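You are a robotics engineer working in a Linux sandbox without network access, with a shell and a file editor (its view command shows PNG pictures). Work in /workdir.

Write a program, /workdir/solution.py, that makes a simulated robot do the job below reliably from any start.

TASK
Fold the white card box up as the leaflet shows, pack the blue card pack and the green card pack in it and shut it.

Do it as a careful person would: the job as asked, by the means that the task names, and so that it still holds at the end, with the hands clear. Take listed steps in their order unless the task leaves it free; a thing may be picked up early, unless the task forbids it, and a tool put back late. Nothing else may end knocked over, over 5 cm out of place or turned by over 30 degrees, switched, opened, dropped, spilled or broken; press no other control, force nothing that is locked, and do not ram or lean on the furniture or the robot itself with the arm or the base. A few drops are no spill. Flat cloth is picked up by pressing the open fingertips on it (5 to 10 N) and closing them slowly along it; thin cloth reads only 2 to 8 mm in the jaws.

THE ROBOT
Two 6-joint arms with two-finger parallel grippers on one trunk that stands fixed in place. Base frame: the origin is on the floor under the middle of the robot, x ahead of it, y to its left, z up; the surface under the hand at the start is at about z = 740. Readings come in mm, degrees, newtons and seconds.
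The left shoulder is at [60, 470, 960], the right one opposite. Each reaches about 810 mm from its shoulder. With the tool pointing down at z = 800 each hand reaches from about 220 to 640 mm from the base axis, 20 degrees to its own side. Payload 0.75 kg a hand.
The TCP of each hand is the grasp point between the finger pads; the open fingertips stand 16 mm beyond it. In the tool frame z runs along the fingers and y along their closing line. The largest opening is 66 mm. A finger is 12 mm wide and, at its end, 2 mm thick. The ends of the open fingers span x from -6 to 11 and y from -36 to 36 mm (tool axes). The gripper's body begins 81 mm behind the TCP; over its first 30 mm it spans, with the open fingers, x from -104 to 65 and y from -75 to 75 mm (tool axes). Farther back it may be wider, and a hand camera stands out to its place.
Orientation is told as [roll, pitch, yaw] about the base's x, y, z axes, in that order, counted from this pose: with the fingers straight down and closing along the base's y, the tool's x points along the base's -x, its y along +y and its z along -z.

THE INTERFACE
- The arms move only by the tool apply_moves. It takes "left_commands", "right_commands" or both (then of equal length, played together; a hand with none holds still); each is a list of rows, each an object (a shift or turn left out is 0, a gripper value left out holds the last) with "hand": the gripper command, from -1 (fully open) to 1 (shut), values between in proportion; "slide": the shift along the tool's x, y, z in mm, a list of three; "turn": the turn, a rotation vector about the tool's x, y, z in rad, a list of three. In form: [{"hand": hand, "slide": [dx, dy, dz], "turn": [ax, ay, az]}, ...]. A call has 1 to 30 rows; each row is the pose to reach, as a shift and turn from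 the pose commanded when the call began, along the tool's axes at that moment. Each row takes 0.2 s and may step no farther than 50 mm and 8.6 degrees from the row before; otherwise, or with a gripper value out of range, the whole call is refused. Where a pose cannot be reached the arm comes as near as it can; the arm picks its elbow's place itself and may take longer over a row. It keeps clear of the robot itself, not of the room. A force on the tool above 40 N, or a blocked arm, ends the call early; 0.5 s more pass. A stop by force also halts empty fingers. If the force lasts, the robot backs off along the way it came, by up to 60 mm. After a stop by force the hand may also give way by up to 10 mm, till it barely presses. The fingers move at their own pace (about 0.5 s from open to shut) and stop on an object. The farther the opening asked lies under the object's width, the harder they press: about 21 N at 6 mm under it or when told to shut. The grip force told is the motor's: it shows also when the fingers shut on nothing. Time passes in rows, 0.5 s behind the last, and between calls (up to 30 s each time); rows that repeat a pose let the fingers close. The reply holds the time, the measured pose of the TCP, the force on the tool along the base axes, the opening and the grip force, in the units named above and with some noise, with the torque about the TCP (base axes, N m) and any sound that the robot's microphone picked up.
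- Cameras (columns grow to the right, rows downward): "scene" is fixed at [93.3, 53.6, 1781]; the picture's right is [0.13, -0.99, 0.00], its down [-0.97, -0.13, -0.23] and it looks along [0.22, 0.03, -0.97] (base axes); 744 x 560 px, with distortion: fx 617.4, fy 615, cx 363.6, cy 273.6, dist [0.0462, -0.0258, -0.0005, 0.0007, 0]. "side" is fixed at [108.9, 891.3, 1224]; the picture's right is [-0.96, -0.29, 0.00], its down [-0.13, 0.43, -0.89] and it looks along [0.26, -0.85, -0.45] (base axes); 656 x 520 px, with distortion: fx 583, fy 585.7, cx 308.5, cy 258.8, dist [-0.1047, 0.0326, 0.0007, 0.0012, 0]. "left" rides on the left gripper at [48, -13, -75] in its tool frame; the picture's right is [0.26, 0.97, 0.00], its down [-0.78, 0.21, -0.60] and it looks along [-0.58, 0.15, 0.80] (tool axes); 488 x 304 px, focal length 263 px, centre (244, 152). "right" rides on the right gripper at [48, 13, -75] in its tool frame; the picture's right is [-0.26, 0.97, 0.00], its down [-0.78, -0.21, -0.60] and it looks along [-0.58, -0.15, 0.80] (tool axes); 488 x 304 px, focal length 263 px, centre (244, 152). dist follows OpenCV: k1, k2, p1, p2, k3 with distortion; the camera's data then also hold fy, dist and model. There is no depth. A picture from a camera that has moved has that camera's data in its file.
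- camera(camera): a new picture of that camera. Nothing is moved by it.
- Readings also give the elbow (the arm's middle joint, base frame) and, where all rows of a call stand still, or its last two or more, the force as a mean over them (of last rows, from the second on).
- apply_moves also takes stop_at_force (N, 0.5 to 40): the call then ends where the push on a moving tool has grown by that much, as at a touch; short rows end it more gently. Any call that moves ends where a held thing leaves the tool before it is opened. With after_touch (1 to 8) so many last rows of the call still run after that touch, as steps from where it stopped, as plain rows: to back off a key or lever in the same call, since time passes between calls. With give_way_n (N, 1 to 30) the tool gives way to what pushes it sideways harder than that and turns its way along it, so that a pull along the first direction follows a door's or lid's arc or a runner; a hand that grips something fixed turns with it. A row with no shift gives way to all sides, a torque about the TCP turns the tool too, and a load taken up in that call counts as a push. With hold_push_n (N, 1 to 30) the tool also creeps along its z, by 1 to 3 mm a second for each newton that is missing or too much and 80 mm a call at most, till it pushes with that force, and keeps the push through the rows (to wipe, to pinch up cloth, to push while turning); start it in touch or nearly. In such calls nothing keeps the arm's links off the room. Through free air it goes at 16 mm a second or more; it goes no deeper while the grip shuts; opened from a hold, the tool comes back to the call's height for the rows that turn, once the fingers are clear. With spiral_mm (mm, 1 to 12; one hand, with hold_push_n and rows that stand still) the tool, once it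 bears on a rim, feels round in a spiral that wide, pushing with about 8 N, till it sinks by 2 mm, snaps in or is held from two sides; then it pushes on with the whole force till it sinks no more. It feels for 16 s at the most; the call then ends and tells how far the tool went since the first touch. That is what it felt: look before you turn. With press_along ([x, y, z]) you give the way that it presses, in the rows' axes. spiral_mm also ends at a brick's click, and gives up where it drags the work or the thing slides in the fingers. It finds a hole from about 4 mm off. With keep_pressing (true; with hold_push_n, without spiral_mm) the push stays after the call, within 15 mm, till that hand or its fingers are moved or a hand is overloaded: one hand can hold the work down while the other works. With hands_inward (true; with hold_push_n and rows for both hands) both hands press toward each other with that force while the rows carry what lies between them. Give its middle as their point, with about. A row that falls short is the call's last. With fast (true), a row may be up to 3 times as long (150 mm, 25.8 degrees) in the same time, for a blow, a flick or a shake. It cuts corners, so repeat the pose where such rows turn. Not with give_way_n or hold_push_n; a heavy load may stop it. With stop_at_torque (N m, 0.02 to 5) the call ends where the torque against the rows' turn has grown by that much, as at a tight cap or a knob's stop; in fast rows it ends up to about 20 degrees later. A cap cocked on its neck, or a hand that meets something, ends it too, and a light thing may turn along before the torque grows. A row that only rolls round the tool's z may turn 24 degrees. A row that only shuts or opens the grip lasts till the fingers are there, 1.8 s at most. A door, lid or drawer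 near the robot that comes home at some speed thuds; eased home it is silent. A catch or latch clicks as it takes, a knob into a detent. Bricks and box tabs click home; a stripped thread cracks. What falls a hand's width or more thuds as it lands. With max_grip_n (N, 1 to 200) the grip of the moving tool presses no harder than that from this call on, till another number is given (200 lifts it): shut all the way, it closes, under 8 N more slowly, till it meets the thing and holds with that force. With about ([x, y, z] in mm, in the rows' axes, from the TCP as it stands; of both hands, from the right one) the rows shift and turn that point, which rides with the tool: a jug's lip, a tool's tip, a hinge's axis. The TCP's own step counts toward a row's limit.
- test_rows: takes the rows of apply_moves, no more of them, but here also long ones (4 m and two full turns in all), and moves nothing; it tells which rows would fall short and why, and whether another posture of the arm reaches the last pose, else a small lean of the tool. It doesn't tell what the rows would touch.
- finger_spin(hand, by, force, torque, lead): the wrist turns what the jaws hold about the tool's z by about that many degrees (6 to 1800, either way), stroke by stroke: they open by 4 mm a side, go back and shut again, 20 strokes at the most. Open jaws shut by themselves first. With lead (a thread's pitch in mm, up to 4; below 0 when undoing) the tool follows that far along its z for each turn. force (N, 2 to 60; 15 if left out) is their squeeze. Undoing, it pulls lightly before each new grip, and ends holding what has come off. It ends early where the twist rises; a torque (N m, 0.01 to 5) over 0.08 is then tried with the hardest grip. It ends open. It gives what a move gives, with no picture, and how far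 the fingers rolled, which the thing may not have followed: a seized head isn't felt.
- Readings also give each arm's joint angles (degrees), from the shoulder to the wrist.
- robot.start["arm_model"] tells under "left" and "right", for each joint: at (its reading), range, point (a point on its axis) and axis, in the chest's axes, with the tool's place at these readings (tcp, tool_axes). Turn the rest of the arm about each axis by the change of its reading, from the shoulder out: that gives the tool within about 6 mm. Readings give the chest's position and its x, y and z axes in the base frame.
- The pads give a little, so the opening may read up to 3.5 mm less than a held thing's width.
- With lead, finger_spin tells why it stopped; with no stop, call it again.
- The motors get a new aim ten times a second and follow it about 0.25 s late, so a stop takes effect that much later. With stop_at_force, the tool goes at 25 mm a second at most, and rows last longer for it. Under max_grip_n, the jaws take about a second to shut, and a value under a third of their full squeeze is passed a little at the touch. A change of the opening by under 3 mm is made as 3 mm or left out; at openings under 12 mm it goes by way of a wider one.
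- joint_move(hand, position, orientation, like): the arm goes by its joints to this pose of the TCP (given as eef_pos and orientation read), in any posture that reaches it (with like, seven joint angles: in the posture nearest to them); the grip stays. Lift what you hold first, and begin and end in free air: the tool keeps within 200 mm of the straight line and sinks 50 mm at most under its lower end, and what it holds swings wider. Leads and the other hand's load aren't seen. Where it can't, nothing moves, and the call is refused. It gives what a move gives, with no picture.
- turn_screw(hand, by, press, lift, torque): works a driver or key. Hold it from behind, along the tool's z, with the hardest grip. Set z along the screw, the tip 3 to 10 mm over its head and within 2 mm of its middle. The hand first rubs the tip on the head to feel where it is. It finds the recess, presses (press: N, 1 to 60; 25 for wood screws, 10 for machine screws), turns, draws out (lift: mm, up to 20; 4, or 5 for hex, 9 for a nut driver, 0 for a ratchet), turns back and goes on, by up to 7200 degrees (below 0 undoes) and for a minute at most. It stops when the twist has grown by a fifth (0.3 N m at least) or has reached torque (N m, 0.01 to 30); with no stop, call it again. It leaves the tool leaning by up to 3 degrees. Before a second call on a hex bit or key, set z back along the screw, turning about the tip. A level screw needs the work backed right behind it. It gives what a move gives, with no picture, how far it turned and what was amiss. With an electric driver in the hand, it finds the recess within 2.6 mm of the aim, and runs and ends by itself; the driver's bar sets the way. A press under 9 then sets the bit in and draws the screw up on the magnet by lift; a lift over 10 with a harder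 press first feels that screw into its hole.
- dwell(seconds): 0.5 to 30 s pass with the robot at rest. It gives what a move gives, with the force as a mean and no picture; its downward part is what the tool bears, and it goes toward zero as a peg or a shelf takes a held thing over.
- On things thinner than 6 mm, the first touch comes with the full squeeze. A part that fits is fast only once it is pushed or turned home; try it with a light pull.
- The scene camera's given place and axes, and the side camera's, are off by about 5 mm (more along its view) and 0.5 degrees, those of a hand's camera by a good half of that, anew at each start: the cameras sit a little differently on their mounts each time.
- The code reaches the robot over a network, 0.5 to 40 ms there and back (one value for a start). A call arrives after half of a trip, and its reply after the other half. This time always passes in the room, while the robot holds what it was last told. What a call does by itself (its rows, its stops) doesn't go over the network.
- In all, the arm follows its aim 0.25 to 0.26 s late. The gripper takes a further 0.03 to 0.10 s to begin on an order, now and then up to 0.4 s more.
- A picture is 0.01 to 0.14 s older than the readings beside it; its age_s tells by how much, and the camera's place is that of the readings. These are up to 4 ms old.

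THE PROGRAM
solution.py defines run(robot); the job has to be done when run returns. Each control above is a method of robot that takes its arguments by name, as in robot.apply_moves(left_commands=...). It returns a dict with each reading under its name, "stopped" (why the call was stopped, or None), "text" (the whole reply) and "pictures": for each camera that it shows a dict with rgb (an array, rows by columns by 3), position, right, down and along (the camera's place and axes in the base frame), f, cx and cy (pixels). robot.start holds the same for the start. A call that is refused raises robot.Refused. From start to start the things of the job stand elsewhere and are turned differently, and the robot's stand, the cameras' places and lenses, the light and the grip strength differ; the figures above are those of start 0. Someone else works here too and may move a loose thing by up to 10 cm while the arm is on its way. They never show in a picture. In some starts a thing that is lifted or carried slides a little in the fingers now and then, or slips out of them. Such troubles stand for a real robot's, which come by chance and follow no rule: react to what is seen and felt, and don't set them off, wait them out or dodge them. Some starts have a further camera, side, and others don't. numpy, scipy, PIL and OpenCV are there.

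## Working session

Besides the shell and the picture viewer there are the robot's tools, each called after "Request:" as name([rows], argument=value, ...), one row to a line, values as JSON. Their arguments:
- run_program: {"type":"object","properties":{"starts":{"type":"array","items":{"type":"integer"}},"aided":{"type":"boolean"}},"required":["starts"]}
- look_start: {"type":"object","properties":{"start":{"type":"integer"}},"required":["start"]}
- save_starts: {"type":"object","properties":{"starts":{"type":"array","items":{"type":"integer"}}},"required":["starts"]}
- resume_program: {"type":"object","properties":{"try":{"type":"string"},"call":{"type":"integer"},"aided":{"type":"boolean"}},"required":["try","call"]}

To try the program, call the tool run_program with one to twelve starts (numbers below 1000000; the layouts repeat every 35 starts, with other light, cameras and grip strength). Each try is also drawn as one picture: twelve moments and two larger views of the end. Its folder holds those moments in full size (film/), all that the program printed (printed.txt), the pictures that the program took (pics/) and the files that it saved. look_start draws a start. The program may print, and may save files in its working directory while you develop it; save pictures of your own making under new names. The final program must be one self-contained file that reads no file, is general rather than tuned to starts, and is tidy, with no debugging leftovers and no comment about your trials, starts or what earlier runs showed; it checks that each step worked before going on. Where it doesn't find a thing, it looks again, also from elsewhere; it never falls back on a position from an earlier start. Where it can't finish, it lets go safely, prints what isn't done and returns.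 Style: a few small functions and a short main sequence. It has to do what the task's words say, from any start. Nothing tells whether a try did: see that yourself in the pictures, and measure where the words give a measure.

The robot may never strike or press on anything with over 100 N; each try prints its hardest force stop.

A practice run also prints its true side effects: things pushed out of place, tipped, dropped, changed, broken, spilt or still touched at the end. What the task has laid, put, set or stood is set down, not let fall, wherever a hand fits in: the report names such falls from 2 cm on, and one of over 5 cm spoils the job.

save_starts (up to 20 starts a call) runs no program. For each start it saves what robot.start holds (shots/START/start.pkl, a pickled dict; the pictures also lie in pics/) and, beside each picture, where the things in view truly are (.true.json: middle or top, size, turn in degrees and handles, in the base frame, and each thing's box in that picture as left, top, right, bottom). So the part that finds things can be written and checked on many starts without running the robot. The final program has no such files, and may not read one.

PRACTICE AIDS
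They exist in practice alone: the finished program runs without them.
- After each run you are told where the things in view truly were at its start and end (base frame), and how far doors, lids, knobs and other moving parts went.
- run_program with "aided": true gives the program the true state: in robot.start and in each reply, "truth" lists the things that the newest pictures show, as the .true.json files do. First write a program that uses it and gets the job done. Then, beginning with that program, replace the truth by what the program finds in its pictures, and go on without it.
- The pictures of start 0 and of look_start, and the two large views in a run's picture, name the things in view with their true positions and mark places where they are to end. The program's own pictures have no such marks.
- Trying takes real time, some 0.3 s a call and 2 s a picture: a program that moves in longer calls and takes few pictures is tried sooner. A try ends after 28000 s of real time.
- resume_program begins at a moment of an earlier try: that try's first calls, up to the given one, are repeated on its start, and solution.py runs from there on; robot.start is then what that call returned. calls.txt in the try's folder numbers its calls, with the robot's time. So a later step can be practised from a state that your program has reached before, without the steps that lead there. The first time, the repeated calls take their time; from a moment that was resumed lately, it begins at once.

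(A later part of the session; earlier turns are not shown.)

```bash
cd /workdir && cat src/a_core.py src/b_zbox.py src/c_setup.py
```

```text
"""Fold up the mailer box, put both card packs in it and shut it."""
import re

import cv2
import numpy as np
from scipy.ndimage import map_coordinates
from scipy.optimize import least_squares
from scipy.spatial.transform import Rotation

TABLE_Z = 740.0
DOWN = np.diag([-1.0, 1.0, -1.0])  # the tool's axes at orientation zero
TIP = np.array([3.0, 0.0, 16.0])  # middle of the fingertips, from the TCP in tool axes
WRIST = np.array([-3.0, 0.0, -216.0])  # from the fingertips
REACH = 575.0  # the farthest that the wrist is asked to be from its shoulder
OPEN = 66.0
JOINT_STIFFNESS = np.array([65, 280, 230, 80, 100, 20]) * 1e3  # N mm per radian
JOINT_SAG = np.radians([0, 0.3, 0.05, 0, 0, 0])
JOINT_DRAG = np.radians([0.07, 0.7, 0.4, 0.1, 0.2, 0.1])  # how far friction keeps a joint behind its aim


class Failed(Exception):
    """A step could not be done."""


# ---------------------------------------------------------------- poses

def pose(position=(0, 0, 0), rotation=np.eye(3)):
    result = np.eye(4)
    result[:3, :3], result[:3, 3] = rotation, position
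    return result


def rotation(axes, *degrees):
    return Rotation.from_euler(axes, degrees if len(axes) > 1 else degrees[0], degrees=True).as_matrix()


def turn_of(matrix):
    return cv2.Rodrigues(np.ascontiguousarray(matrix[:3, :3]))[0].ravel()


def turned(vector):
    return cv2.Rodrigues(np.array(vector, float))[0]


def apply(frame, points):
    return np.asarray(points, float) @ frame[:3, :3].T + frame[:3, 3]


def on_table(x, y, yaw):
    return pose((x, y, TABLE_Z), rotation("z", yaw))


def tool(x, y, z, heading, tilt=0.0, spin=0.0, finger=0.0):
    """Fingertip pose: tilted from straight down so as to point toward heading, then spun.

    At spin 0 the fingers close across the heading. finger is the working point's place on the closing line.
    """
    axes = rotation("ZYZ", heading, -tilt, spin) @ DOWN
    return pose((x, y, z), axes) @ pose((0, -finger, 0))


def between(a, b, share):
    turn = turn_of(a[:3, :3].T @ b[:3, :3])
    return pose(a[:3, 3] + share * (b[:3, 3] - a[:3, 3]), a[:3, :3] @ turned(share * turn))


# ---------------------------------------------------------------- arms

class Arm:
    """One arm's kinematics. True joint angles are the read ones plus `zero`."""

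    def __init__(self, name, start):
        model = start["arm_model"][name]
        self.name = name
        self.used = [i for i, axis in enumerate(model["axis"]) if any(axis)]
        self.at = np.radians(model["at"])[self.used]
        self.limits = np.radians(model["range"])[self.used].T
        self.points = np.add(model["point"], start["chest position"])[self.used]
        self.axes = np.array(model["axis"])[self.used]
        tool_axes = Rotation.from_matrix(np.transpose(model["tool_axes"])).as_matrix()
        self.home = pose(np.add(model["tcp"], start["chest position"]), tool_axes) @ pose(TIP)
        self.zero, self.opening = np.zeros(6), OPEN
        self.read(start)
        self.restart()

    def forward(self, joints):
        """The fingertip pose and its Jacobian."""
        frame, points, axes = np.eye(4), [], []
        for point, axis, angle in zip(self.points, self.axes, joints - self.at):
            points.append(apply(frame, point))
            axes.append(frame[:3, :3] @ axis)
            turn = turned(axis * angle)
            frame = frame @ pose(point - turn @ point, turn)
        frame = frame @ self.home
        return frame, np.hstack([np.cross(axes, frame[:3, 3] - points), axes]).T

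    def inverse(self, goal, joints):
        weight = np.array([1, 1, 1, 100, 100, 100])
        for _ in range(60):
            frame, jacobian = self.forward(joints)
            error = weight * np.r_[goal[:3, 3] - frame[:3, 3], turn_of(goal[:3, :3] @ frame[:3, :3].T)]
            if np.abs(error).max() < 0.02:
                break
            jacobian = jacobian * weight[:, None]
            step = np.linalg.solve(jacobian.T @ jacobian + (4 + error @ error) * np.eye(6), jacobian.T @ error)
            joints = np.clip(joints + step, *self.limits)
        return joints

    def read(self, reply):
        axes = rotation("xyz", *reply[self.name + "_orientation"]) @ DOWN
        self.told = pose(reply[self.name + "_eef_pos"], axes) @ pose(TIP)
        self.readings = list(reply[self.name + "_joint angles"])
        self.joints = self.inverse(self.told, np.radians(self.readings)[self.used])
        self.width = reply[self.name + "_width"]
        self.force = np.array(reply.get(self.name + "_mean force", reply[self.name + "_contact_force"]))

    @property
    def pose(self):
        return self.forward(self.joints + self.zero)[0]

    def restart(self):
        """Take the place where the arm stands as its goal and as what it was last told."""
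        self.goal, self.goal_joints = self.pose, self.joints + self.zero
        self.command = self.told
        self.drag, self.trim, self.push = np.zeros(6), np.zeros(6), np.zeros(3)

    def command_for(self, goal, push):
        """What to ask of the soft joints so that the fingertips come to goal and press with push."""
        joints = self.inverse(goal, self.goal_joints)
        self.drag = np.clip(self.drag + 3 * (joints - self.goal_joints), -JOINT_DRAG, JOINT_DRAG)
        self.goal, self.goal_joints, self.push = goal, joints, push
        load = self.forward(joints)[1][:3].T @ push / JOINT_STIFFNESS
        return self.forward(joints - self.zero - JOINT_SAG + self.drag + self.trim + load)[0]

    def row(self, command, opening):
        span = pose(TIP) @ np.linalg.inv(self.command) @ command @ pose(-TIP)
        return {"hand": float(1 - 2 * opening / OPEN), "slide": span[:3, 3].tolist(),
                "turn": Rotation.from_matrix(span[:3, :3]).as_rotvec().tolist()}


def rows_needed(start, end, speed):
    """How many rows it takes from one (goal, push, opening) to the next."""
    span = np.linalg.inv(start[0]) @ end[0]
    way, turn, push = map(np.linalg.norm, (span[:3, 3], turn_of(span), end[1] - start[1]))
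    return 1 + int(max(way / (0.2 * speed), max(way / 42, turn / 0.11) + push / 5))


class Rig:
    """Both arms and the cameras. Goals are true fingertip poses in the base frame."""

    def __init__(self, robot):
        self.robot = robot
        self.left, self.right = self.arms = Arm("left", robot.start), Arm("right", robot.start)
        self.mounts = {name: np.zeros(6) for name in robot.start["pictures"]}
        self.fixed_cameras = [name for name in ("scene", "side") if name in self.mounts]
        self.clicks, self.adrift = 0, False

    def read(self, reply):
        for arm in self.arms:
            arm.read(reply)
        self.clicks += "".join(re.findall(r"heard:.*", reply["text"])).count("click")

    def wait(self, seconds):
        self.read(self.robot.dwell(seconds=seconds))

    def look(self, name):
        picture = self.robot.camera(camera=name)["pictures"][name]
        return View(picture, name, getattr(self, name, None), self.mounts[name])

    def move(self, paths, speed=150.0, widths=None, pushes=None, rest=1, **options):
        """Lead the arms in step through their goals; an opening and a push may be given for each goal."""
        widths, pushes = widths or {}, pushes or {}
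        legs = max([np.size(path) // 16 for path in paths.values()], default=1)
        plans = {arm: [(arm.goal, arm.push, arm.opening),
                       *zip(np.broadcast_to(paths.get(arm, arm.goal), (legs, 4, 4)),
                            np.broadcast_to(pushes.get(arm, arm.push), (legs, 3)),
                            np.broadcast_to(widths.get(arm, arm.opening), legs))]
                 for arm in self.arms if arm in {*paths, *widths, *pushes}}
        steps = {arm: [] for arm in plans}
        for arm in plans:
            arm.goal_joints = arm.inverse(arm.goal, arm.joints + arm.zero)
        for leg in range(legs):
            count = max(rows_needed(*plan[leg:leg + 2], speed) for plan in plans.values())
            for arm, plan in plans.items():
                goals, forces, openings = zip(*plan[leg:leg + 2])
                for share, push, opening in zip(*[np.linspace(*ends, count + 1)[1:] for ends in ((0, 1), forces, openings)]):
                    steps[arm].append((arm.command_for(between(*goals, share), push), opening))
        steps = {arm: rows + rows[-1:] * rest for arm, rows in steps.items()}
        for first in range(0, len(steps[arm]), 30):
            self.send({arm: rows[first:first + 30] for arm, rows in steps.items()}, options)

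    def send(self, steps, options):
        reply = self.robot.apply_moves(
            **{arm.name + "_commands": [arm.row(*step) for step in rows] for arm, rows in steps.items()}, **options)
        self.read(reply)
        for arm, rows in steps.items():
            arm.command, arm.opening = rows[-1]
        self.adrift |= bool(reply["stopped"])
        emptied = re.search(r"row (\d+).*left the tool", reply["stopped"] or "")
        if emptied:  # card that folds between the fingers gives this stop too; callers check what they hold
            steps = {arm: steps.get(arm, [(arm.command, arm.opening)] * len(rows))[max(int(emptied[1]) - 2, 0):]
                     for arm in self.arms}
            for arm in self.arms:
                arm.command = arm.told
            self.send(steps, options)
        elif reply["stopped"]:
            for arm in self.arms:
                arm.restart()
            raise Failed(reply["stopped"])

    def anchor(self):
        """After a stop, what the robot takes as its command is known only roughly: give it anew, in free air."""
        for arm in self.arms if self.adrift else ():
            tcp = arm.command @ pose(-TIP, DOWN)
            angles = Rotation.from_matrix(tcp[:3, :3]).as_euler("xyz", degrees=True)
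            self.read(self.robot.joint_move(
                hand=arm.name, position=tcp[:3, 3].tolist(), orientation=angles.tolist(), like=arm.readings))
        self.adrift = False

    def settle(self, *arms, within=2.0):
        """In free air, take out what is left between the fingertips and their goals."""
        for _ in range(4):
            astray = [arm for arm in arms if np.linalg.norm((arm.goal - arm.pose)[:3, 3]) > within]
            if not astray:
                return
            for arm in astray:
                error = arm.goal_joints - arm.joints - arm.zero
                slack = np.clip(arm.drag + 4 * error, -JOINT_DRAG, JOINT_DRAG) - arm.drag
                arm.drag, arm.trim = arm.drag + slack, np.clip(arm.trim + 0.8 * (error - slack / 4), -0.03, 0.03)
            self.move({arm: arm.goal for arm in astray})


class Box:
    """Where the box stands (x, y, yaw) and how far each crease is folded."""

    def __init__(self, place):
        self.place, self.angles = np.array(place, float), dict.fromkeys(PANELS, 0.0)

    @property
    def frame(self):
        return on_table(*self.place)

    def panel_frames(self):
        """For each panel, the frame that takes its flat outline to where it is."""
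        frames = {None: self.frame}
        for name, (parent, point, axis, _) in PANELS.items():
            point, turn = np.r_[point, CARD / 2], turned(np.r_[axis, 0] * np.radians(self.angles[name]))
            frames[name] = frames[parent] @ pose(point - turn @ point, turn)
        return frames


# ---------------------------------------------------------------- moving about

def shifted(goal, x=0.0, y=0.0, z=0.0):
    return pose((x, y, z)) @ goal


def lowered(goal, z, opening=OPEN):
    """The goal at that height at which the fingertips' lowest corner is z above the table."""
    return shifted(goal, z=TABLE_Z + z + 4.9 * abs(goal[2, 0]) + opening / 2 * abs(goal[2, 1]) - goal[2, 3])


def raised(goal, height):
    return shifted(goal, z=max(0, TABLE_Z + height - goal[2, 3]))


def facing(arm):
    """The heading from this arm's side toward the other."""
    return -90 if arm.name == "left" else 90


def lift_off(rig, *arms, height=85):
    rig.move({arm: [arm.goal, raised(arm.goal, height)] for arm in arms}, 120, pushes={arm: (0, 0, 0) for arm in arms})


def travel(rig, goals, height=85, widths=None):
    """Go to the goals over the top of the box."""
    for arm in goals:
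        arm.trim = np.zeros(6)
    rig.move({arm: [raised(arm.goal, height), raised(goal, height), goal] for arm, goal in goals.items()}, widths=widths)


def park(rig, *arms):
    goals = {rig.left: tool(380, 520, 930, -60), rig.right: tool(380, -470, 930, 60)}
    arms = arms or rig.arms
    for arm in arms:
        arm.trim = np.zeros(6)
    rig.move({arm: [arm.goal, raised(arm.goal, 90), goals[arm]] for arm in arms}, 180, pushes={arm: (0, 0, 0) for arm in arms})


def calibrate(rig, place):
    """Look at the flat blank from many postures and fit the arms and cameras to what is seen."""
    postures = [(0, 150, 110, 60, 20, 20), (20, 100, 90, 80, 5, -60), (0, 130, 130, 85, -15, 0),
                (10, 110, 80, 70, 25, 80), (-10, 190, 70, 90, 35, 0), (0, 60, 120, 60, 10, 130)]
    views = [rig.look(name) for name in rig.fixed_cameras]
    for arm, side in ((rig.left, -1), (rig.right, 1)):
        for x, y, z, heading, tilt, spin in postures:
            goal = tool(340 + x, place[1] / 2 - side * y, TABLE_Z + z, side * heading, tilt, side * spin)
            rig.move({arm: goal}, 200, widths={arm: OPEN}, rest=3)
            views.append(rig.look(arm.name))
        park(rig, arm)
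    place, agreement = fit_rig(rig, views, place)
    note("calibrated", place, agreement, np.degrees(rig.left.zero), np.degrees(rig.right.zero))
    return place
```

```bash
cd /workdir && cat src/d_fold.py src/e_lid.py src/f_pack.py
```

```text
# ---------------------------------------------------------------- folding

HOME = (358, -10, 0)


def aim(arm, frame, x, y, tilt):
    """A fingertip pose on the card, tilted toward the arm's side by at least this much and enough to reach."""
    while np.linalg.norm(apply(frame @ tool(x, y, 0, facing(arm), tilt), WRIST) - arm.points[1]) > REACH and tilt < 42:
        tilt += 2
    return lowered(frame @ tool(x, y, 0, facing(arm), tilt), CARD)


def press_down(rig, goals, force, opening=OPEN):
    """Set the fingertips on the card and bear down on it."""
    travel(rig, {arm: shifted(goal, z=12) for arm, goal in goals.items()}, widths={arm: opening for arm in goals})
    rig.move({arm: [goal, goal] for arm, goal in goals.items()}, 30,
             pushes={arm: [(0, 0, -2), (0, 0, -force)] for arm in goals})


def hold(rig, box, arm, x, y, tilt=30, opening=OPEN):
    press_down(rig, {arm: aim(arm, box.frame, x, y, tilt)}, 18, opening)


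def slide_box(rig, box, place):
    """Slide the box to a place on the table, with both hands bearing on it."""
    ends = {rig.left: 105, rig.right: -150}
    for _ in range(3):
        if (np.abs(box.place - place) < (6, 15, 3)).all():
            return
        spots = {arm: min((-25, 0, 25), key=lambda x: abs(apply(box.frame, (x, y, 0))[0] - 360)) for arm, y in ends.items()}
        press_down(rig, {arm: aim(arm, box.frame, spots[arm], y, 5) for arm, y in ends.items()}, 14)
        carries = [on_table(*stop) @ np.linalg.inv(box.frame) for stop in np.linspace(box.place, place, 6)]
        ways = {arm: (carries[-1] @ arm.goal - arm.goal)[:2, 3] for arm in rig.arms}
        rig.move({arm: [carry @ arm.goal for carry in carries] for arm in rig.arms}, 50, rest=2,
                 pushes={arm: (*(6.5 * way / (np.linalg.norm(way) + 2)), -14) for arm, way in ways.items()})
        observe(rig, box)


class Crease:
    """A crease that lies on the table, with the hand that works on the panel beyond it."""

    def __init__(self, box, arm, x, y, outward, width, heading, tilt):
        self.arm, self.width = arm, width
        self.frame = box.frame @ pose((x, y, CARD / 2), rotation("z", outward))
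        self.posture = pose(rotation=rotation("y", 7)) @ tool(0, 0, 0, heading - outward, tilt)

    def hand(self, radius, angle):
        """The pose that puts the lowest corner of the outer fingertip on this place round the crease."""
        goal = self.frame @ pose(rotation("y", -angle) @ (radius, 0, 0)) @ self.posture
        return shifted(goal @ pose((0, -np.sign(self.posture[0, 1]) * OPEN / 2, 0)), z=4.9 * abs(goal[2, 0]))

    def force(self, angle, inward, onward):
        """A push toward the crease and onward round it."""
        return self.frame[:3, :3] @ rotation("y", -angle) @ (-inward, 0, onward)


def pry_up(rig, crease, holder, thrust=14, top=52):
    """Raise a flat panel: thrust a fingertip against its edge, and carry the edge up by friction."""
    arm, weight = crease.arm, holder.push
    beside, against = [lowered(crease.hand(crease.width + gap, 0), -2) for gap in (7, 0)]
    travel(rig, {arm: shifted(beside, z=14)}, widths={arm: OPEN})
    rig.settle(arm, within=3)
    rig.move({arm: [beside, against]}, 25, pushes={arm: [(0, 0, -4), crease.force(0, 6, -4)]})
    show(rig, 'beside', arm, holder, frame=crease.frame)
    for angles in ([0], [7, 14, 21], np.linspace(30, top, 3)):
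        forces = np.array([crease.force(a, thrust * (1 - a / 250), np.interp(a, (0, 7, 21, 60), (-3, 1.5, 4, 3))) for a in angles])
        rig.move({arm: [shifted(crease.hand(crease.width, a), z=-1.5) for a in angles]}, 15, rest=2,
                 pushes={arm: forces, holder: weight - forces * (0.8, 0.8, 0)})
        show(rig, 'pry %d' % angles[-1], arm, frame=crease.frame)
    rig.wait(4)
    rig.move({arm: [arm.goal, shifted(arm.goal, z=25)]}, 60, pushes={arm: (0, 0, 0), holder: weight})
    show(rig, 'pried')


def fold_over(rig, crease, holder, top):
    """Push a raised panel over to this angle, and keep it there while the crease sets."""
    arm, weight, radius = crease.arm, holder.push, crease.width - 14
    travel(rig, {arm: crease.hand(crease.width + 4, 7)}, widths={arm: OPEN})
    for angles in ([35, 55, 75], np.linspace(95, top, 4)):
        forces = np.array([crease.force(a, 0, a / 27) for a in angles])
        rig.move({arm: [crease.hand(radius - 8 * (a < 90), a) for a in angles]}, 30, rest=2,
                 pushes={arm: forces, holder: weight - forces * (0.8, 0.8, 0)})
    rig.wait(10)
    show(rig, 'held', arm, frame=crease.frame)
    rig.move({arm: [crease.hand(radius, a) for a in np.linspace(top, 70, 4)]}, 50, pushes={arm: (0, 0, 0), holder: weight})
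    lift_off(rig, arm)


def raise_side(rig, box, side):
    left, right = rig.arms

    def crease(y):
        return Crease(box, right, 86.4 * side, y, 90 - 90 * side, 58, 90, 28)

    slide_box(rig, box, (318, -10, 0) if side > 0 else (352, -10, 25))
    hold(rig, box, left, -30 * side, -30, opening=40)
    pry_up(rig, crease(-60), left)
    lift_off(rig, left)
    hold(rig, box, left, -30 * side, 55, opening=40)
    fold_over(rig, crease(-45), left, 141)


def fold_ear(rig, box, side, end, start=0):
    """Sweep an ear round with a fingertip low down, where it does not bend the side wall."""
    arm = rig.left if end > 0 else rig.right
    flip = np.array([side, end, 1])

    def hand(angle, opening):
        spot = flip * ((86.4, 70.6, 13) + rotation("z", angle) @ (2 + 4 * np.sin(np.radians(angle)), 46, 0))
        lean = rotation("y", -side * np.interp(angle, (85, 145), (0, 24)))
        return box.frame @ pose(spot, lean) @ tool(0, 0, 0, facing(arm), 26, finger=side * end * opening / 2)

    def sweep(*angles, effort=1 / 28):
        openings = np.interp(angles, (0, 30, 85, 110), (50, 30, 30, 0))
        pushes = [box.frame[:3, :3] @ (flip * (rotation("z", angle) @ (-effort * angle, 0, 0))) for angle in angles]
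        rig.move({arm: list(map(hand, angles, openings))}, 45, widths={arm: openings}, pushes={arm: pushes})

    travel(rig, {arm: hand(start - 35, 50)}, widths={arm: 50})
    sweep(*[angle for angle in (0, 30, 60, 85) if angle >= start])
    sweep(110, 135, 163 if side > 0 else 155)
    show(rig, 'ear', arm, frame=box.frame)
    sweep(130, 110, effort=1 / 70)
    rig.wait(7)
    rig.move({arm: hand(70, 0)}, pushes={arm: (0, 0, 0)})
    lift_off(rig, arm)


def fold_ears(rig, box, end):
    if end > 0:
        hold(rig, box, rig.right, 0, -55, 38)
    else:
        hold(rig, box, rig.left, 0, 50, 38, 0)
    for side in (1, -1):
        fold_ear(rig, box, side, end)


def hold_rim(rig, box):
    press_down(rig, {rig.right: box.frame @ tool(0, -56, 61, 90, 55)}, 22)


def square_ears(rig, box):
    """Fold the back ears in again, so that they leave room for the back wall."""
    hold_rim(rig, box)
    for side in (1, -1):
        fold_ear(rig, box, side, 1, 60)


def take_side(rig, box, arm, side=1):
    """Pinch a side wall, which sets it upright. Gives the hand's pose in the box's frame."""
    grip = tool(86.4 * side, -facing(arm) / 9, 32, facing(arm), 25)
    travel(rig, {arm: box.frame @ grip}, widths={arm: 60})
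    rig.move({}, widths={arm: 0}, rest=3)
    show(rig, 'side taken', arm, frame=box.frame)
    return grip


def let_go(rig, arm):
    rig.move({arm: [arm.goal] * 2}, widths={arm: [arm.opening, 56]}, pushes={arm: (0, 0, 0)}, rest=3, max_grip_n=200)


def get_under(rig, box, arm, x, edge):
    """Lift the box by its far side and set it down with this edge on the arm's fingers. The other hand holds on."""
    holder = rig.left if arm is rig.right else rig.right
    grip = take_side(rig, box, holder)
    before, under = [box.frame @ tool(x, edge + np.sign(edge) * gap, 9, facing(arm), 52) for gap in (20, -14)]
    travel(rig, {arm: before}, widths={arm: 24})
    rig.move({holder: box.frame @ pose((-110, 0, 0), rotation("y", -14)) @ shifted(grip, x=110)}, 40, rest=2)
    show(rig, 'lifted', holder, frame=box.frame, cams=['side'])
    rig.move({arm: under}, 50)
    rig.move({holder: [box.frame @ grip] * 2}, 40, pushes={holder: [(0, 0, 0), (0, 0, -16)]}, rest=2)
    show(rig, 'under', arm, holder, frame=box.frame)


def raise_front(rig, box):
    """Push the front wall upright by its far end, and on, so that the crease along its top gives before the next one."""
    left, right = rig.arms

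    def hand(front, rim):
        spot = rotation("x", -front) @ ((0, -58, 0) + rotation("x", -rim) @ (0, -42, -4))
        return box.frame @ tool(*spot + (55, -74.1, CARD / 2), 90, 58)

    take_side(rig, box, left, -1)
    let_go(rig, left)
    get_under(rig, box, right, 55, -196)
    for way, push in (([(15, 0), (35, 0)], 1), ([(55, 5), (75, 10)], 3), ([(88, 15)], 5), ([(90, 35)], 5), ([(90, 55)], 4)):
        rig.move({right: [hand(*stop) for stop in way]}, 40, pushes={right: (0, push, 0), left: (0, -push, -16)}, rest=2)
        show(rig, 'front', right, frame=box.frame)
    rig.wait(6)
    rig.move({right: [hand(90, 0), hand(50, 0)]}, pushes={right: (0, 0, 0), left: (0, 0, 0)})
    let_go(rig, left)


def hold_sides_up(rig, box):
    """Lay the left fingers across the back ears and draw them together: the sides stand upright and the box is held."""
    left = rig.left
    over, resting, drawn = [box.frame @ tool(0, 27, z, -90, 62) for z in (66, 50, 44)]
    travel(rig, {left: over}, widths={left: OPEN})
    rig.settle(left)
    rig.move({left: resting}, 20, pushes={left: (0, 0, -7)}, rest=2)
    show(rig, 'resting', left, frame=box.frame)
    rig.move({left: drawn}, 4, widths={left: 46}, rest=2)
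    show(rig, 'drawn', left, frame=box.frame)
    rig.move({left: shifted(drawn, z=4)}, widths={left: 52}, rest=2)
    rig.move({}, pushes={left: (0, 0, -14)}, rest=2)
    show(rig, 'pressed', left, frame=box.frame)


def on_inner_wall(box, front, bend, radius, lean, opening):
    """The pose with the leading fingertip on the inner wall, for these angles of the front wall and the roll."""
    spot = rotation("x", -bend / 2) @ (0, -6.8, 0) + rotation("x", -bend) @ (0, -radius, 0)
    spot = rotation("x", -front) @ (spot - (0, 58, 0)) + (50, -74.1, CARD / 2)
    return box.frame @ pose(spot, rotation("x", lean)) @ tool(0, 0, 0, 0, finger=opening / 2)


def roll_front(rig, box):
    left, right = rig.arms

    def astride(opening):
        return box.frame @ pose((50, -75.5 + opening / 2, 11), rotation("x", -5)) @ tool(0, 0, 0, 0)

    hold_sides_up(rig, box)
    travel(rig, {right: on_inner_wall(box, 30, 20, 48, 35, 62)}, 140, {right: 62})
    for way in ([(50, 30, 48, 32, 62), (70, 40, 48, 26, 62), (84, 55, 48, 18, 62), (85, 75, 48, 14, 62), (85, 90, 48, 10, 62)],
                [(86, 110, 47, 6, 62), (87, 130, 46, 2, 56), (88, 150, 45, -2, 42)]):
        rig.move({right: [on_inner_wall(box, *stop) for stop in way]}, 30, widths={right: [stop[-1] for stop in way]}, rest=2)
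        show(rig, 'roll', right, left, frame=box.frame)
    for push in (4, 8, 12):
        if right.pose[2, 3] > TABLE_Z + 14:
            rig.move({right: astride(29)}, 15, widths={right: 29}, pushes={right: (0, 0, -push)}, rest=3)
            show(rig, 'down', right, frame=box.frame)
    rig.wait(8)
    rig.move({right: astride(9.5)}, 6, widths={right: 0}, pushes={right: (0, 0, 0)}, rest=3)
    show(rig, 'pinch', right, frame=box.frame)
    press_tabs(rig, box)


def press_tabs(rig, box):
    """While the right hand keeps the double wall shut, press on its top until the tabs click into their slots."""
    left, right = rig.arms
    rig.move({}, pushes={right: (0, 0, -6)}, max_grip_n=10)
    rig.move({left: [left.goal, shifted(left.goal, z=55)]}, pushes={left: (0, 0, 0)})
    over, on = [box.frame @ tool(-56, -80, z, -74, 56, 45) for z in (82, 65)]
    travel(rig, {left: over}, 100, {left: 0})
    for force in (12, 20, 26):
        if rig.clicks < 2:
            rig.move({left: on}, 25, pushes={left: (0, 0, -force)}, rest=12)
            show(rig, 'press %d' % force, left, right, frame=box.frame)
    park(rig, left)
    let_go(rig, right)
    hold_rim(rig, box)
    rig.wait(6)
    show(rig, 'seated', right, frame=box.frame)
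    if not rig.clicks: raise Failed('no click')


# ---------------------------------------------------------------- the lid

def carry_tray(rig, box, place):
    """Take the tray by a side wall and slide it to a place."""
    if (np.abs(box.place - place) > (6, 15, 3)).any():
        grip = take_side(rig, box, rig.right)
        rig.move({rig.right: [on_table(*stop) @ grip for stop in np.linspace(box.place, place, 4)]}, 70, rest=2)
        rig.settle(rig.right, within=3)
        let_go(rig, rig.right)
        observe(rig, box)


def on_lid(box, arm, tilt, back, lid, radius, flap=None):
    """Fingertips on the outside of the lid, or else of its flap, for these angles of the creases."""
    spot = np.array([0, radius, -5])
    if flap is not None:
        spot = (0, 138, 0) + rotation("x", flap) @ (0, radius, -3)
    spot = rotation("x", back) @ ((0, 58, 0) + rotation("x", lid) @ spot)
    return box.frame @ tool(*(spot + (20, 74.1, CARD / 2)), facing(arm), tilt)


def raise_back(rig, box, edge):
    """Push the back wall upright, with the left fingers under the lid, which ends at edge."""
    left = rig.left
    for way in ((12, 30), (50, 70), (87,)):
        rig.move({left: [on_lid(box, left, 58, back, 10, edge - 150 - back / 12) for back in way]}, 70, rest=2)
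        show(rig, 'over', left, frame=box.frame)


def fold_back(rig, box):
    """Fold the back wall up, then lay the lid open on the table, where its wings can be folded."""
    left, right = rig.arms
    get_under(rig, box, left, 20, 319)
    raise_back(rig, box, 319)
    rig.move({left: [box.frame @ tool(x, y, z, -90, 55) for x, y, z in ((20, 220, 170), (20, 340, 110), (0, 340, 260), (-30, 170, 260))]}, 200)
    if TRUTH['B']['now'] < 20: raise Failed('back')
    show(rig, 'let go', left, frame=box.frame)
    way = [box.frame @ tool(*rotation("x", back) @ (-30, 120, 6) + (0, 74, 0), -90, 15) for back in (60, 45, 25, 0)]
    rig.move({left: way}, 80)
    rig.move({}, pushes={left: (0, 0, -8)})
    rig.wait(12)
    show(rig, 'laid', left, frame=box.frame)
    let_go(rig, right)


def fold_wing(rig, box, side):
    left, right = rig.arms
    carry_tray(rig, box, (338, -190, 0) if side > 0 else (360, -190, -7))
    crease = Crease(box, left, 82 * side, 230, 90 - 90 * side, 49, -90, 30)
    hold(rig, box, right, -35 * side, 200, 26, 30)
    pry_up(rig, crease, right)
    lift_off(rig, right)
    hold(rig, box, right, -35 * side, 158, 16, 30)
    fold_over(rig, crease, right, 147)
    lift_off(rig, right)


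def fold_flap(rig, box):
    left, right = rig.arms
    get_under(rig, box, left, 20, 319)
    let_go(rig, right)
    hold(rig, box, right, 0, 205, 24, 40)
    show(rig, 'held', left, frame=box.frame)
    for way in ((30, 45), (60, 85), (115,)):
        rig.move({left: [on_lid(box, left, 58, 0, 0, 35, flap) for flap in way]}, 30, pushes={left: (0, -5, 0)})
        show(rig, 'flap', left, frame=box.frame)
    rig.wait(8)
    rig.move({left: on_lid(box, left, 55, 0, 0, 45, 35)}, pushes={left: (0, 0, 0)})


def astride_hinge(box, lid, tilt, opening):
    """The left hand with its upper finger on the lid and its lower one behind the back wall."""
    spot = rotation("x", 90 + lid) @ (0, 48, -CARD / 2) + (0, 74.1, 58 + CARD / 2)
    return box.frame @ tool(*spot, -90, tilt, 90, -opening / 2)


def shut_lid(rig, box):
    left, right = rig.arms
    get_under(rig, box, left, 20, 271)
    let_go(rig, right)
    before, against = [box.frame @ tool(0, y, 28, 90, 56) for y in (-100, -79)]
    travel(rig, {right: before}, widths={right: OPEN})
    rig.move({right: against}, 40)
    raise_back(rig, box, 271)
    rig.move({left: astride_hinge(box, -3, 58, 20)}, 40, widths={left: 20})
    show(rig, 'spun', left, frame=box.frame)
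    for way in ([(5, 56), (25, 50)], [(45, 45), (62, 41)]):
        rig.move({left: [astride_hinge(box, *stop, 59) for stop in way]}, 25, widths={left: 59}, pushes={left: (0, -3, -2), right: (0, 3, 0)}, rest=2)
        show(rig, 'lid', left, right, frame=box.frame)
    rig.wait(6)
    show(rig, 'lid over', left, frame=box.frame, cams=['side'])
    checkpoint(rig, 'lid over', place=box.place)
    tuck_flap(rig, box)


def tuck_flap(rig, box):
    left, right = rig.arms
    round_flap = [box.frame @ tool(10, -120, z, 90, 52) for z in (45, 135)]
    rig.move({right: round_flap + [on_lid(box, right, 50, 90, 60, 28, 20)]}, 80, widths={right: 40}, pushes={right: (0, 0, 0), left: (0, 0, -2)})
    show(rig, 'right up', right, left, frame=box.frame)
    for lid, flap, push in ((62, 70, 0), (62, 90, 2), (62, 110, 4), (69, 108, 4), (75, 104, 4)):
        rig.move({right: on_lid(box, right, 50, 90, lid, 30, flap)}, 20, pushes={right: (0, push, 0), left: (0, -push, -2)}, rest=2)
        show(rig, 'tuck', right, left, frame=box.frame)
    rig.move({right: [shifted(right.goal, y=-15, z=4), shifted(right.goal, y=-15, z=55)]}, 50, pushes={right: (0, 0, 0), left: (0, 0, 0)})
    show(rig, 'released', right, frame=box.frame, cams=['side'])
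    rig.move({right: [on_lid(box, right, 40, 90, lid, 118) for lid in (62, 80, 91)]}, 30, rest=2)
    show(rig, 'down', right, frame=box.frame)
    rig.move({}, pushes={right: (0, 0, -8)}, rest=4)
    show(rig, 'press', right, frame=box.frame)
    rig.wait(8)
    rig.move({left: left.goal @ pose((0, 6, -40))})


# ---------------------------------------------------------------- the packs

def pick_pack(rig, arm, colour):
    x, y, yaw = find_pack(rig, colour)
    middle = facing(arm) / 3
    grip = tool(x, y, TABLE_Z + 4, middle + (yaw - middle + 90) % 180 - 90)
    travel(rig, {arm: shifted(grip, z=24)}, widths={arm: OPEN})
    rig.settle(arm, within=1.5)
    rig.move({arm: grip}, 40, rest=2)
    show(rig, 'at pack', arm)
    rig.move({}, widths={arm: 0}, rest=4, max_grip_n=12)
    show(rig, 'gripped', arm); note(rig.robot.last[arm.name + '_gripper_force'])


def put_pack(rig, arm, spot):
    travel(rig, {arm: shifted(spot, z=14)}, 78)
    rig.settle(arm)
    show(rig, 'over spot', arm)
    if arm.width < 45:
        raise Failed("the pack slipped out of the fingers")
    rig.move({arm: spot}, 25, pushes={arm: (0, 0, -4)}, rest=2)
    show(rig, 'set', arm)
    rig.move({}, widths={arm: 61}, pushes={arm: (0, 0, 0)}, rest=2, max_grip_n=200)
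    lift_off(rig, arm)
    show(rig, 'put', cams=['scene']); note([(k, v['centre'], v['yaw'], v['tilt']) for k, v in TRUTH.items() if 'pack' in k])
```

```bash
cd /workdir && cat src/b_vision.py
```

```text
# ---------------------------------------------------------------- the box
# Box frame: origin under the middle of the floor, y toward the lid, x toward the far side, z up.

CARD = 2.7


def mirrored(half):
    return half + [(-x, y) for x, y in reversed(half)]


def box_panels():
    """name: (parent, a point on the crease, the crease's axis, outline as it lies flat)"""
    panels = {
        "floor": (None, (0, 0), (0, 0), mirrored([(86.4, -74.1), (86.4, 74.1)])),
        "front": ("floor", (0, -74.1), (-1, 0), mirrored([(87.7, -132.1), (87.7, -74.1)])),
        "rim": ("front", (0, -132.1), (-1, 0), mirrored([(83.4, -138.9), (83.4, -132.1)])),
        "inner": ("rim", (0, -138.9), (-1, 0), mirrored(
            [(29.5, -194.3), (33, -197.3), (62.5, -197.3), (66, -194.3), (81, -194.3), (83.4, -138.9)])),
        "back": ("floor", (0, 74.1), (1, 0), mirrored([(86.4, 74.1), (86.4, 132.1)])),
        "lid": ("back", (0, 132.1), (1, 0), mirrored([(82, 132.1), (82, 270.1)])),
        "flap": ("lid", (0, 270.1), (1, 0), mirrored([(76.5, 270.1), (65, 319.3)])),
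    }
    wall = np.array([(86.4, -70.6), (144.4, -70.6), (144.4, 70.6), (86.4, 70.6)])
    ear = np.array([(89.5, 70.6), (142.3, 70.6), (142.3, 110), (131.5, 130), (89.5, 130)])
    wing = np.array([(82, 139), (91, 140.5), (100, 146), (110, 156.5), (121.5, 173.5), (131, 192.5),
                     (131, 243), (82, 262.5)])
    for name, side in (("far", 1), ("near", -1)):
        panels[name + " side"] = ("floor", (86.4 * side, 0), (0, -side), (wall * (side, 1))[::side])
        panels[name + " wing"] = ("lid", (82 * side, 0), (0, -side), (wing * (side, 1))[::side])
        for word, end in (("back", 1), ("front", -1)):
            panels[f"{name} {word} ear"] = (name + " side", (0, 70.6 * end), (end, 0), (ear * (side, end))[::side * end])
    return panels


PANELS = box_panels()


def inside(outline, points):
    """Which of the 2-D points lie within the outline."""
    a = np.asarray(outline, float)
    b = np.roll(a, -1, axis=0)
    x, y = points[..., 0, None], points[..., 1, None]
    crossing = a[:, 0] + (y - a[:, 1]) * (b[:, 0] - a[:, 0]) / (b[:, 1] - a[:, 1] + 1e-9)
    return (((a[:, 1] > y) != (b[:, 1] > y)) & (x < crossing)).sum(-1) % 2 == 1


def on_blank(points):
    return np.any([inside(panel[3], points) for panel in PANELS.values()], axis=0)


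def cut_edges(outline):
    """Points along a panel's cut edges, and the outward direction at each."""
    points, outward = [], []
    for a, b in zip(np.array(outline), np.roll(outline, -1, axis=0)):
        length = np.linalg.norm(b - a)
        along = (b - a) / length
        for distance in np.arange(4, length - 3, 4):
            points.append(a + distance * along)
            outward.append((along[1], -along[0]))
    points, outward = np.pad(points, ((0, 0), (0, 1))), np.pad(outward, ((0, 0), (0, 1)))
    cut = ~on_blank(points + 0.5 * outward)
    return points[cut], outward[cut]


def flat_marks():
    """What shows of the flat blank: its rim, and the slits and slots as dark lines."""
    points, outward = map(np.concatenate, zip(*[cut_edges(panel[3]) for panel in PANELS.values()]))
    rim = ~on_blank(points + 5 * outward)
    lines = [(side * x, -67, 0, 0, 1, 0) for side in (1, -1) for x in range(32, 64, 3)]
    lines += [(side * x, end * y, 0, 1, 0, 0) for side in (1, -1) for x, end in ((88.6, -1), (88, 1))
              for y in range(77, 128, 3)]
    marks = np.r_[np.c_[points, outward][rim], lines]
    return marks[:, :3] + (0, 0, CARD), marks[:, 3:], np.arange(len(marks)) >= rim.sum()


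def finger_marks():
    """Points on the open fingertips' outline as a hand camera sees it, and the outline's direction there."""
    lines = [((-3.3, 33, 0), (3.4, 33, 0), 1, np.linspace(0.15, 0.85, 5)),
             ((4.9, 34.2, 0), (10.3, 45.2, -26), 1, np.linspace(0.15, 1, 12)),
             ((-4.8, 33, 0), (-13.7, 35.3, -26), -1, np.linspace(0.15, 1, 12))]
    points = np.array([a + share * np.subtract(b, a) for a, b, _, shares in lines for share in shares])
    along = np.array([np.subtract(b, a) * sign / 10 for a, b, sign, shares in lines for _ in shares])
    return np.r_[points, points * (1, -1, 1)], np.r_[along, along * (-1, 1, -1)]


# ---------------------------------------------------------------- pictures

class View:
    """A picture with the true place of its camera."""

    def __init__(self, picture, name, arm, mount):
        self.name, self.arm = name, arm
        self.rgb = cv2.GaussianBlur(np.asarray(picture["rgb"], np.float32), (0, 0), 0.8)
        self.focal = np.array([picture["f"], picture.get("fy", picture["f"])])
        self.centre = np.array([picture["cx"], picture["cy"]]) - 0.5
        self.distortion = picture.get("dist", np.zeros(5))
        self.given = pose(picture["position"], np.transpose([picture[key] for key in ("right", "down", "along")]))
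        if arm:
            self.joints, self.given = arm.joints, np.linalg.inv(arm.told) @ self.given
        self.place(mount, arm.zero if arm else None)

    def place(self, mount, zero):
        self.carrier = self.arm.forward(self.joints + zero)[0] if self.arm else np.eye(4)
        self.frame = self.carrier @ self.given @ pose(mount[:3], turned(mount[3:]))

    def project(self, points):
        local = (points - self.frame[:3, 3]) @ self.frame[:3, :3]
        x, y = np.moveaxis(np.clip(local[..., :2] / np.maximum(local[..., 2:], 1e-3), -3, 3), -1, 0)
        k1, k2, p1, p2, k3 = self.distortion
        r = np.minimum(x * x + y * y, 1.2)
        gain = 1 + r * (k1 + r * (k2 + r * k3))
        return self.centre + self.focal * np.stack([x * gain + 2 * p1 * x * y + p2 * (r + 2 * x * x),
                                                    y * gain + 2 * p2 * x * y + p1 * (r + 2 * y * y)], -1)

    def across(self, points, along):
        """Where points on an edge show, and the unit direction across that edge in the picture."""
        pixels = self.project(points)
        normals = (self.project(points + along) - pixels)[:, ::-1] * (1, -1)
        return pixels, normals / (np.linalg.norm(normals, axis=1, keepdims=True) + 1e-9)

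    def from_above(self, image, xs, ys, z):
        """The image laid on a level grid: rows go with xs, columns with ys."""
        grid = np.stack(np.meshgrid(xs, ys, [z], indexing="ij"), -1)[:, :, 0]
        return cv2.remap(image, self.project(grid).astype(np.float32), None, cv2.INTER_LINEAR)

    def robot_mask(self):
        red = self.rgb[..., 0]
        dark = np.uint8((red < 0.4 * np.percentile(red, 95)) & (red < 1.6 * self.rgb[..., 2] + 15))
        return cv2.dilate(cv2.morphologyEx(dark, cv2.MORPH_OPEN, np.ones((9, 9))), np.ones((7, 7)))

    def card_or_table(self):
        """+1 where the picture shows white card, -1 where it shows the wooden table, 0 elsewhere."""
        red, green, blue = np.moveaxis(self.rgb + 4, -1, 0)
        tint = np.log(red / blue)
        lit = red > 0.3 * np.percentile(red, 95)
        card = np.median(tint[blue >= np.percentile(blue, 95)])
        white = (np.abs(tint - card) < 0.3) & (blue > 0.45 * np.percentile(blue, 97))
        return np.float32(white) - np.float32(lit & (tint > card + 0.35) & (red > green))


def sample(image, pixels, outside=np.nan):
    return map_coordinates(image, [pixels[..., 1], pixels[..., 0]], np.float32, order=1, cval=outside)


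def find_blank(views):
    """The flat blank's rough place (x, y, yaw), by matching its shape on the table."""
    xs, ys, span = np.arange(-240, 1000, 4.0), np.arange(-640, 860, 4.0), np.arange(-360, 361, 4.0)
    seen = np.mean([view.from_above(view.card_or_table(), xs, ys, TABLE_Z + CARD) for view in views], axis=0)
    shape = np.float32(on_blank(np.stack(np.meshgrid(span, span, indexing="ij"), -1)))
    shape = 2 * shape - cv2.dilate(shape, np.ones((11, 11))) - 0.8 * cv2.erode(shape, np.ones((11, 11)))
    best = (0.0, None)
    for yaw in range(-180, 180, 2):
        template = cv2.warpAffine(shape, cv2.getRotationMatrix2D((90, 90), yaw, 1), shape.shape)
        _, score, _, (column, row) = cv2.minMaxLoc(cv2.matchTemplate(seen, template, cv2.TM_CCORR))
        if score > best[0]:
            best = (score, np.array([xs[row + 90], ys[column + 90], yaw], float))
    return best[1] if best[0] > 0.2 * np.abs(shape).sum() else None


def match_blank(view, place, reach):
    """Pair marks of the flat blank with the edges near them: (box points, pixels, normals)."""
    points, outward, is_line = FLAT_MARKS
    frame = on_table(*place)
    world, outward = apply(frame, points), outward @ frame[:3, :3].T
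    pixels, normals = view.across(world, np.cross(outward, (0, 0, 1)))
    shifts = np.arange(-reach, reach + 0.1, 0.25)
    wide = 1.5 + 2.5 * np.abs(np.sum((view.project(world + outward) - pixels) * normals, 1, keepdims=True))
    blue = view.rgb[..., 2] / np.percentile(view.rgb[..., 2], 95)

    def level(offset, image=blue):
        return sample(image, pixels[:, None] + normals[:, None] * (shifts + offset)[..., None])

    line = np.minimum(level(-wide), level(wide)) - (level(-wide / 3) + level(0 * wide) + level(wide / 3)) / 3
    score = np.where(is_line[:, None], line, level(-np.ones((1, 1))) - level(np.ones((1, 1))))
    score = np.nan_to_num(score) * (level(0 * wide, view.robot_mask()) == 0)
    found = score.max(1) > 0.12
    return points[found], (pixels + normals * shifts[score.argmax(1), None])[found], normals[found]


def match_fingers(view, reach):
    """Pair the open fingertips' outline with the edges near it: (tool points, pixels, normals)."""
    points, along = finger_marks()
    pixels, normals = view.across(apply(view.carrier, points), along @ view.carrier[:3, :3].T)
    shifts = np.arange(-reach, reach, 0.1)
    spots = pixels[:, None] + normals[:, None] * shifts[:, None]
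    red = np.sqrt(view.rgb[..., 0] + 10)
    score = np.nan_to_num(sample(red, spots + normals[:, None]) - sample(red, spots - normals[:, None]))
    score *= sample(red, spots - 3 * normals[:, None]) < 0.65 * red.max()
    found = score.max(1) > 1
    return points[found], (pixels + normals * shifts[score.argmax(1), None])[found], normals[found]


def misfit(view, frame, match):
    points, pixels, normals = match
    return np.sum((view.project(apply(frame, points)) - pixels) * normals, axis=1)


def fit_blank(views, place):
    """Refine the flat blank's place with the cameras taken as they are."""
    for reach in (10, 5, 3):
        matches = [match_blank(view, place, reach) for view in views]
        place = least_squares(
            lambda x: np.concatenate([misfit(v, on_table(*x), m) for v, m in zip(views, matches)] + [(x - place) / 50]),
            place, loss="cauchy", f_scale=reach / 4).x
    return place


def fit_rig(rig, views, place):
    """Fit joint zeros, camera mounts and the blank's place to views of the flat blank.

    Gives that place and the share of the marks that agree in the worst hand view.
    """
    names = list(rig.mounts)
    spread = np.array([[0.03, 0.02, 0.02, 0.05, 0.05, 0.05]] * 2 + [
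        [6, 6, 10, 0.01, 0.01, 0.01] if name in rig.fixed_cameras else [3, 3, 3, 0.005, 0.005, 0.005] for name in names])

    def install(x):
        values = x[3:].reshape(-1, 6) * spread
        rig.left.zero, rig.right.zero = values[:2]
        rig.mounts = dict(zip(names, values[2:]))
        for view in views:
            view.place(rig.mounts[view.name], view.arm and view.arm.zero)
        return place + x[:3]

    def errors(x):
        frame = on_table(*install(x))
        parts = [misfit(view, frame, match) for view, match in zip(views, blank)]
        parts += [misfit(view, view.carrier, match) for view, match in fingers]
        parts = np.concatenate(parts)
        return np.r_[np.sign(parts) * np.sqrt(np.log1p((parts * 6 / reach) ** 2)), x[:3] / 10, 2 * x[3:]]

    x = np.zeros(3 + spread.size)
    for reach in (45, 35, 25, 18, 12, 7, 4, 3):
        now = install(x)
        blank = [match_blank(view, now, reach if view.arm else min(reach, 10)) for view in views]
        fingers = [(view, match_fingers(view, min(reach, 22))) for view in views if view.arm]
        x = least_squares(errors, x, max_nfev=8).x
    frame = on_table(*install(x))
    agree = [np.sum(np.abs(misfit(v, frame, m)) < 1.5) / (len(m[0]) + 10) for v, m in zip(views, blank) if v.arm]
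    for arm in rig.arms:
        arm.goal_joints = arm.goal_joints + arm.zero
        arm.goal = arm.forward(arm.goal_joints)[0]
    return install(x), min(agree)


FLAT_MARKS = flat_marks()
```

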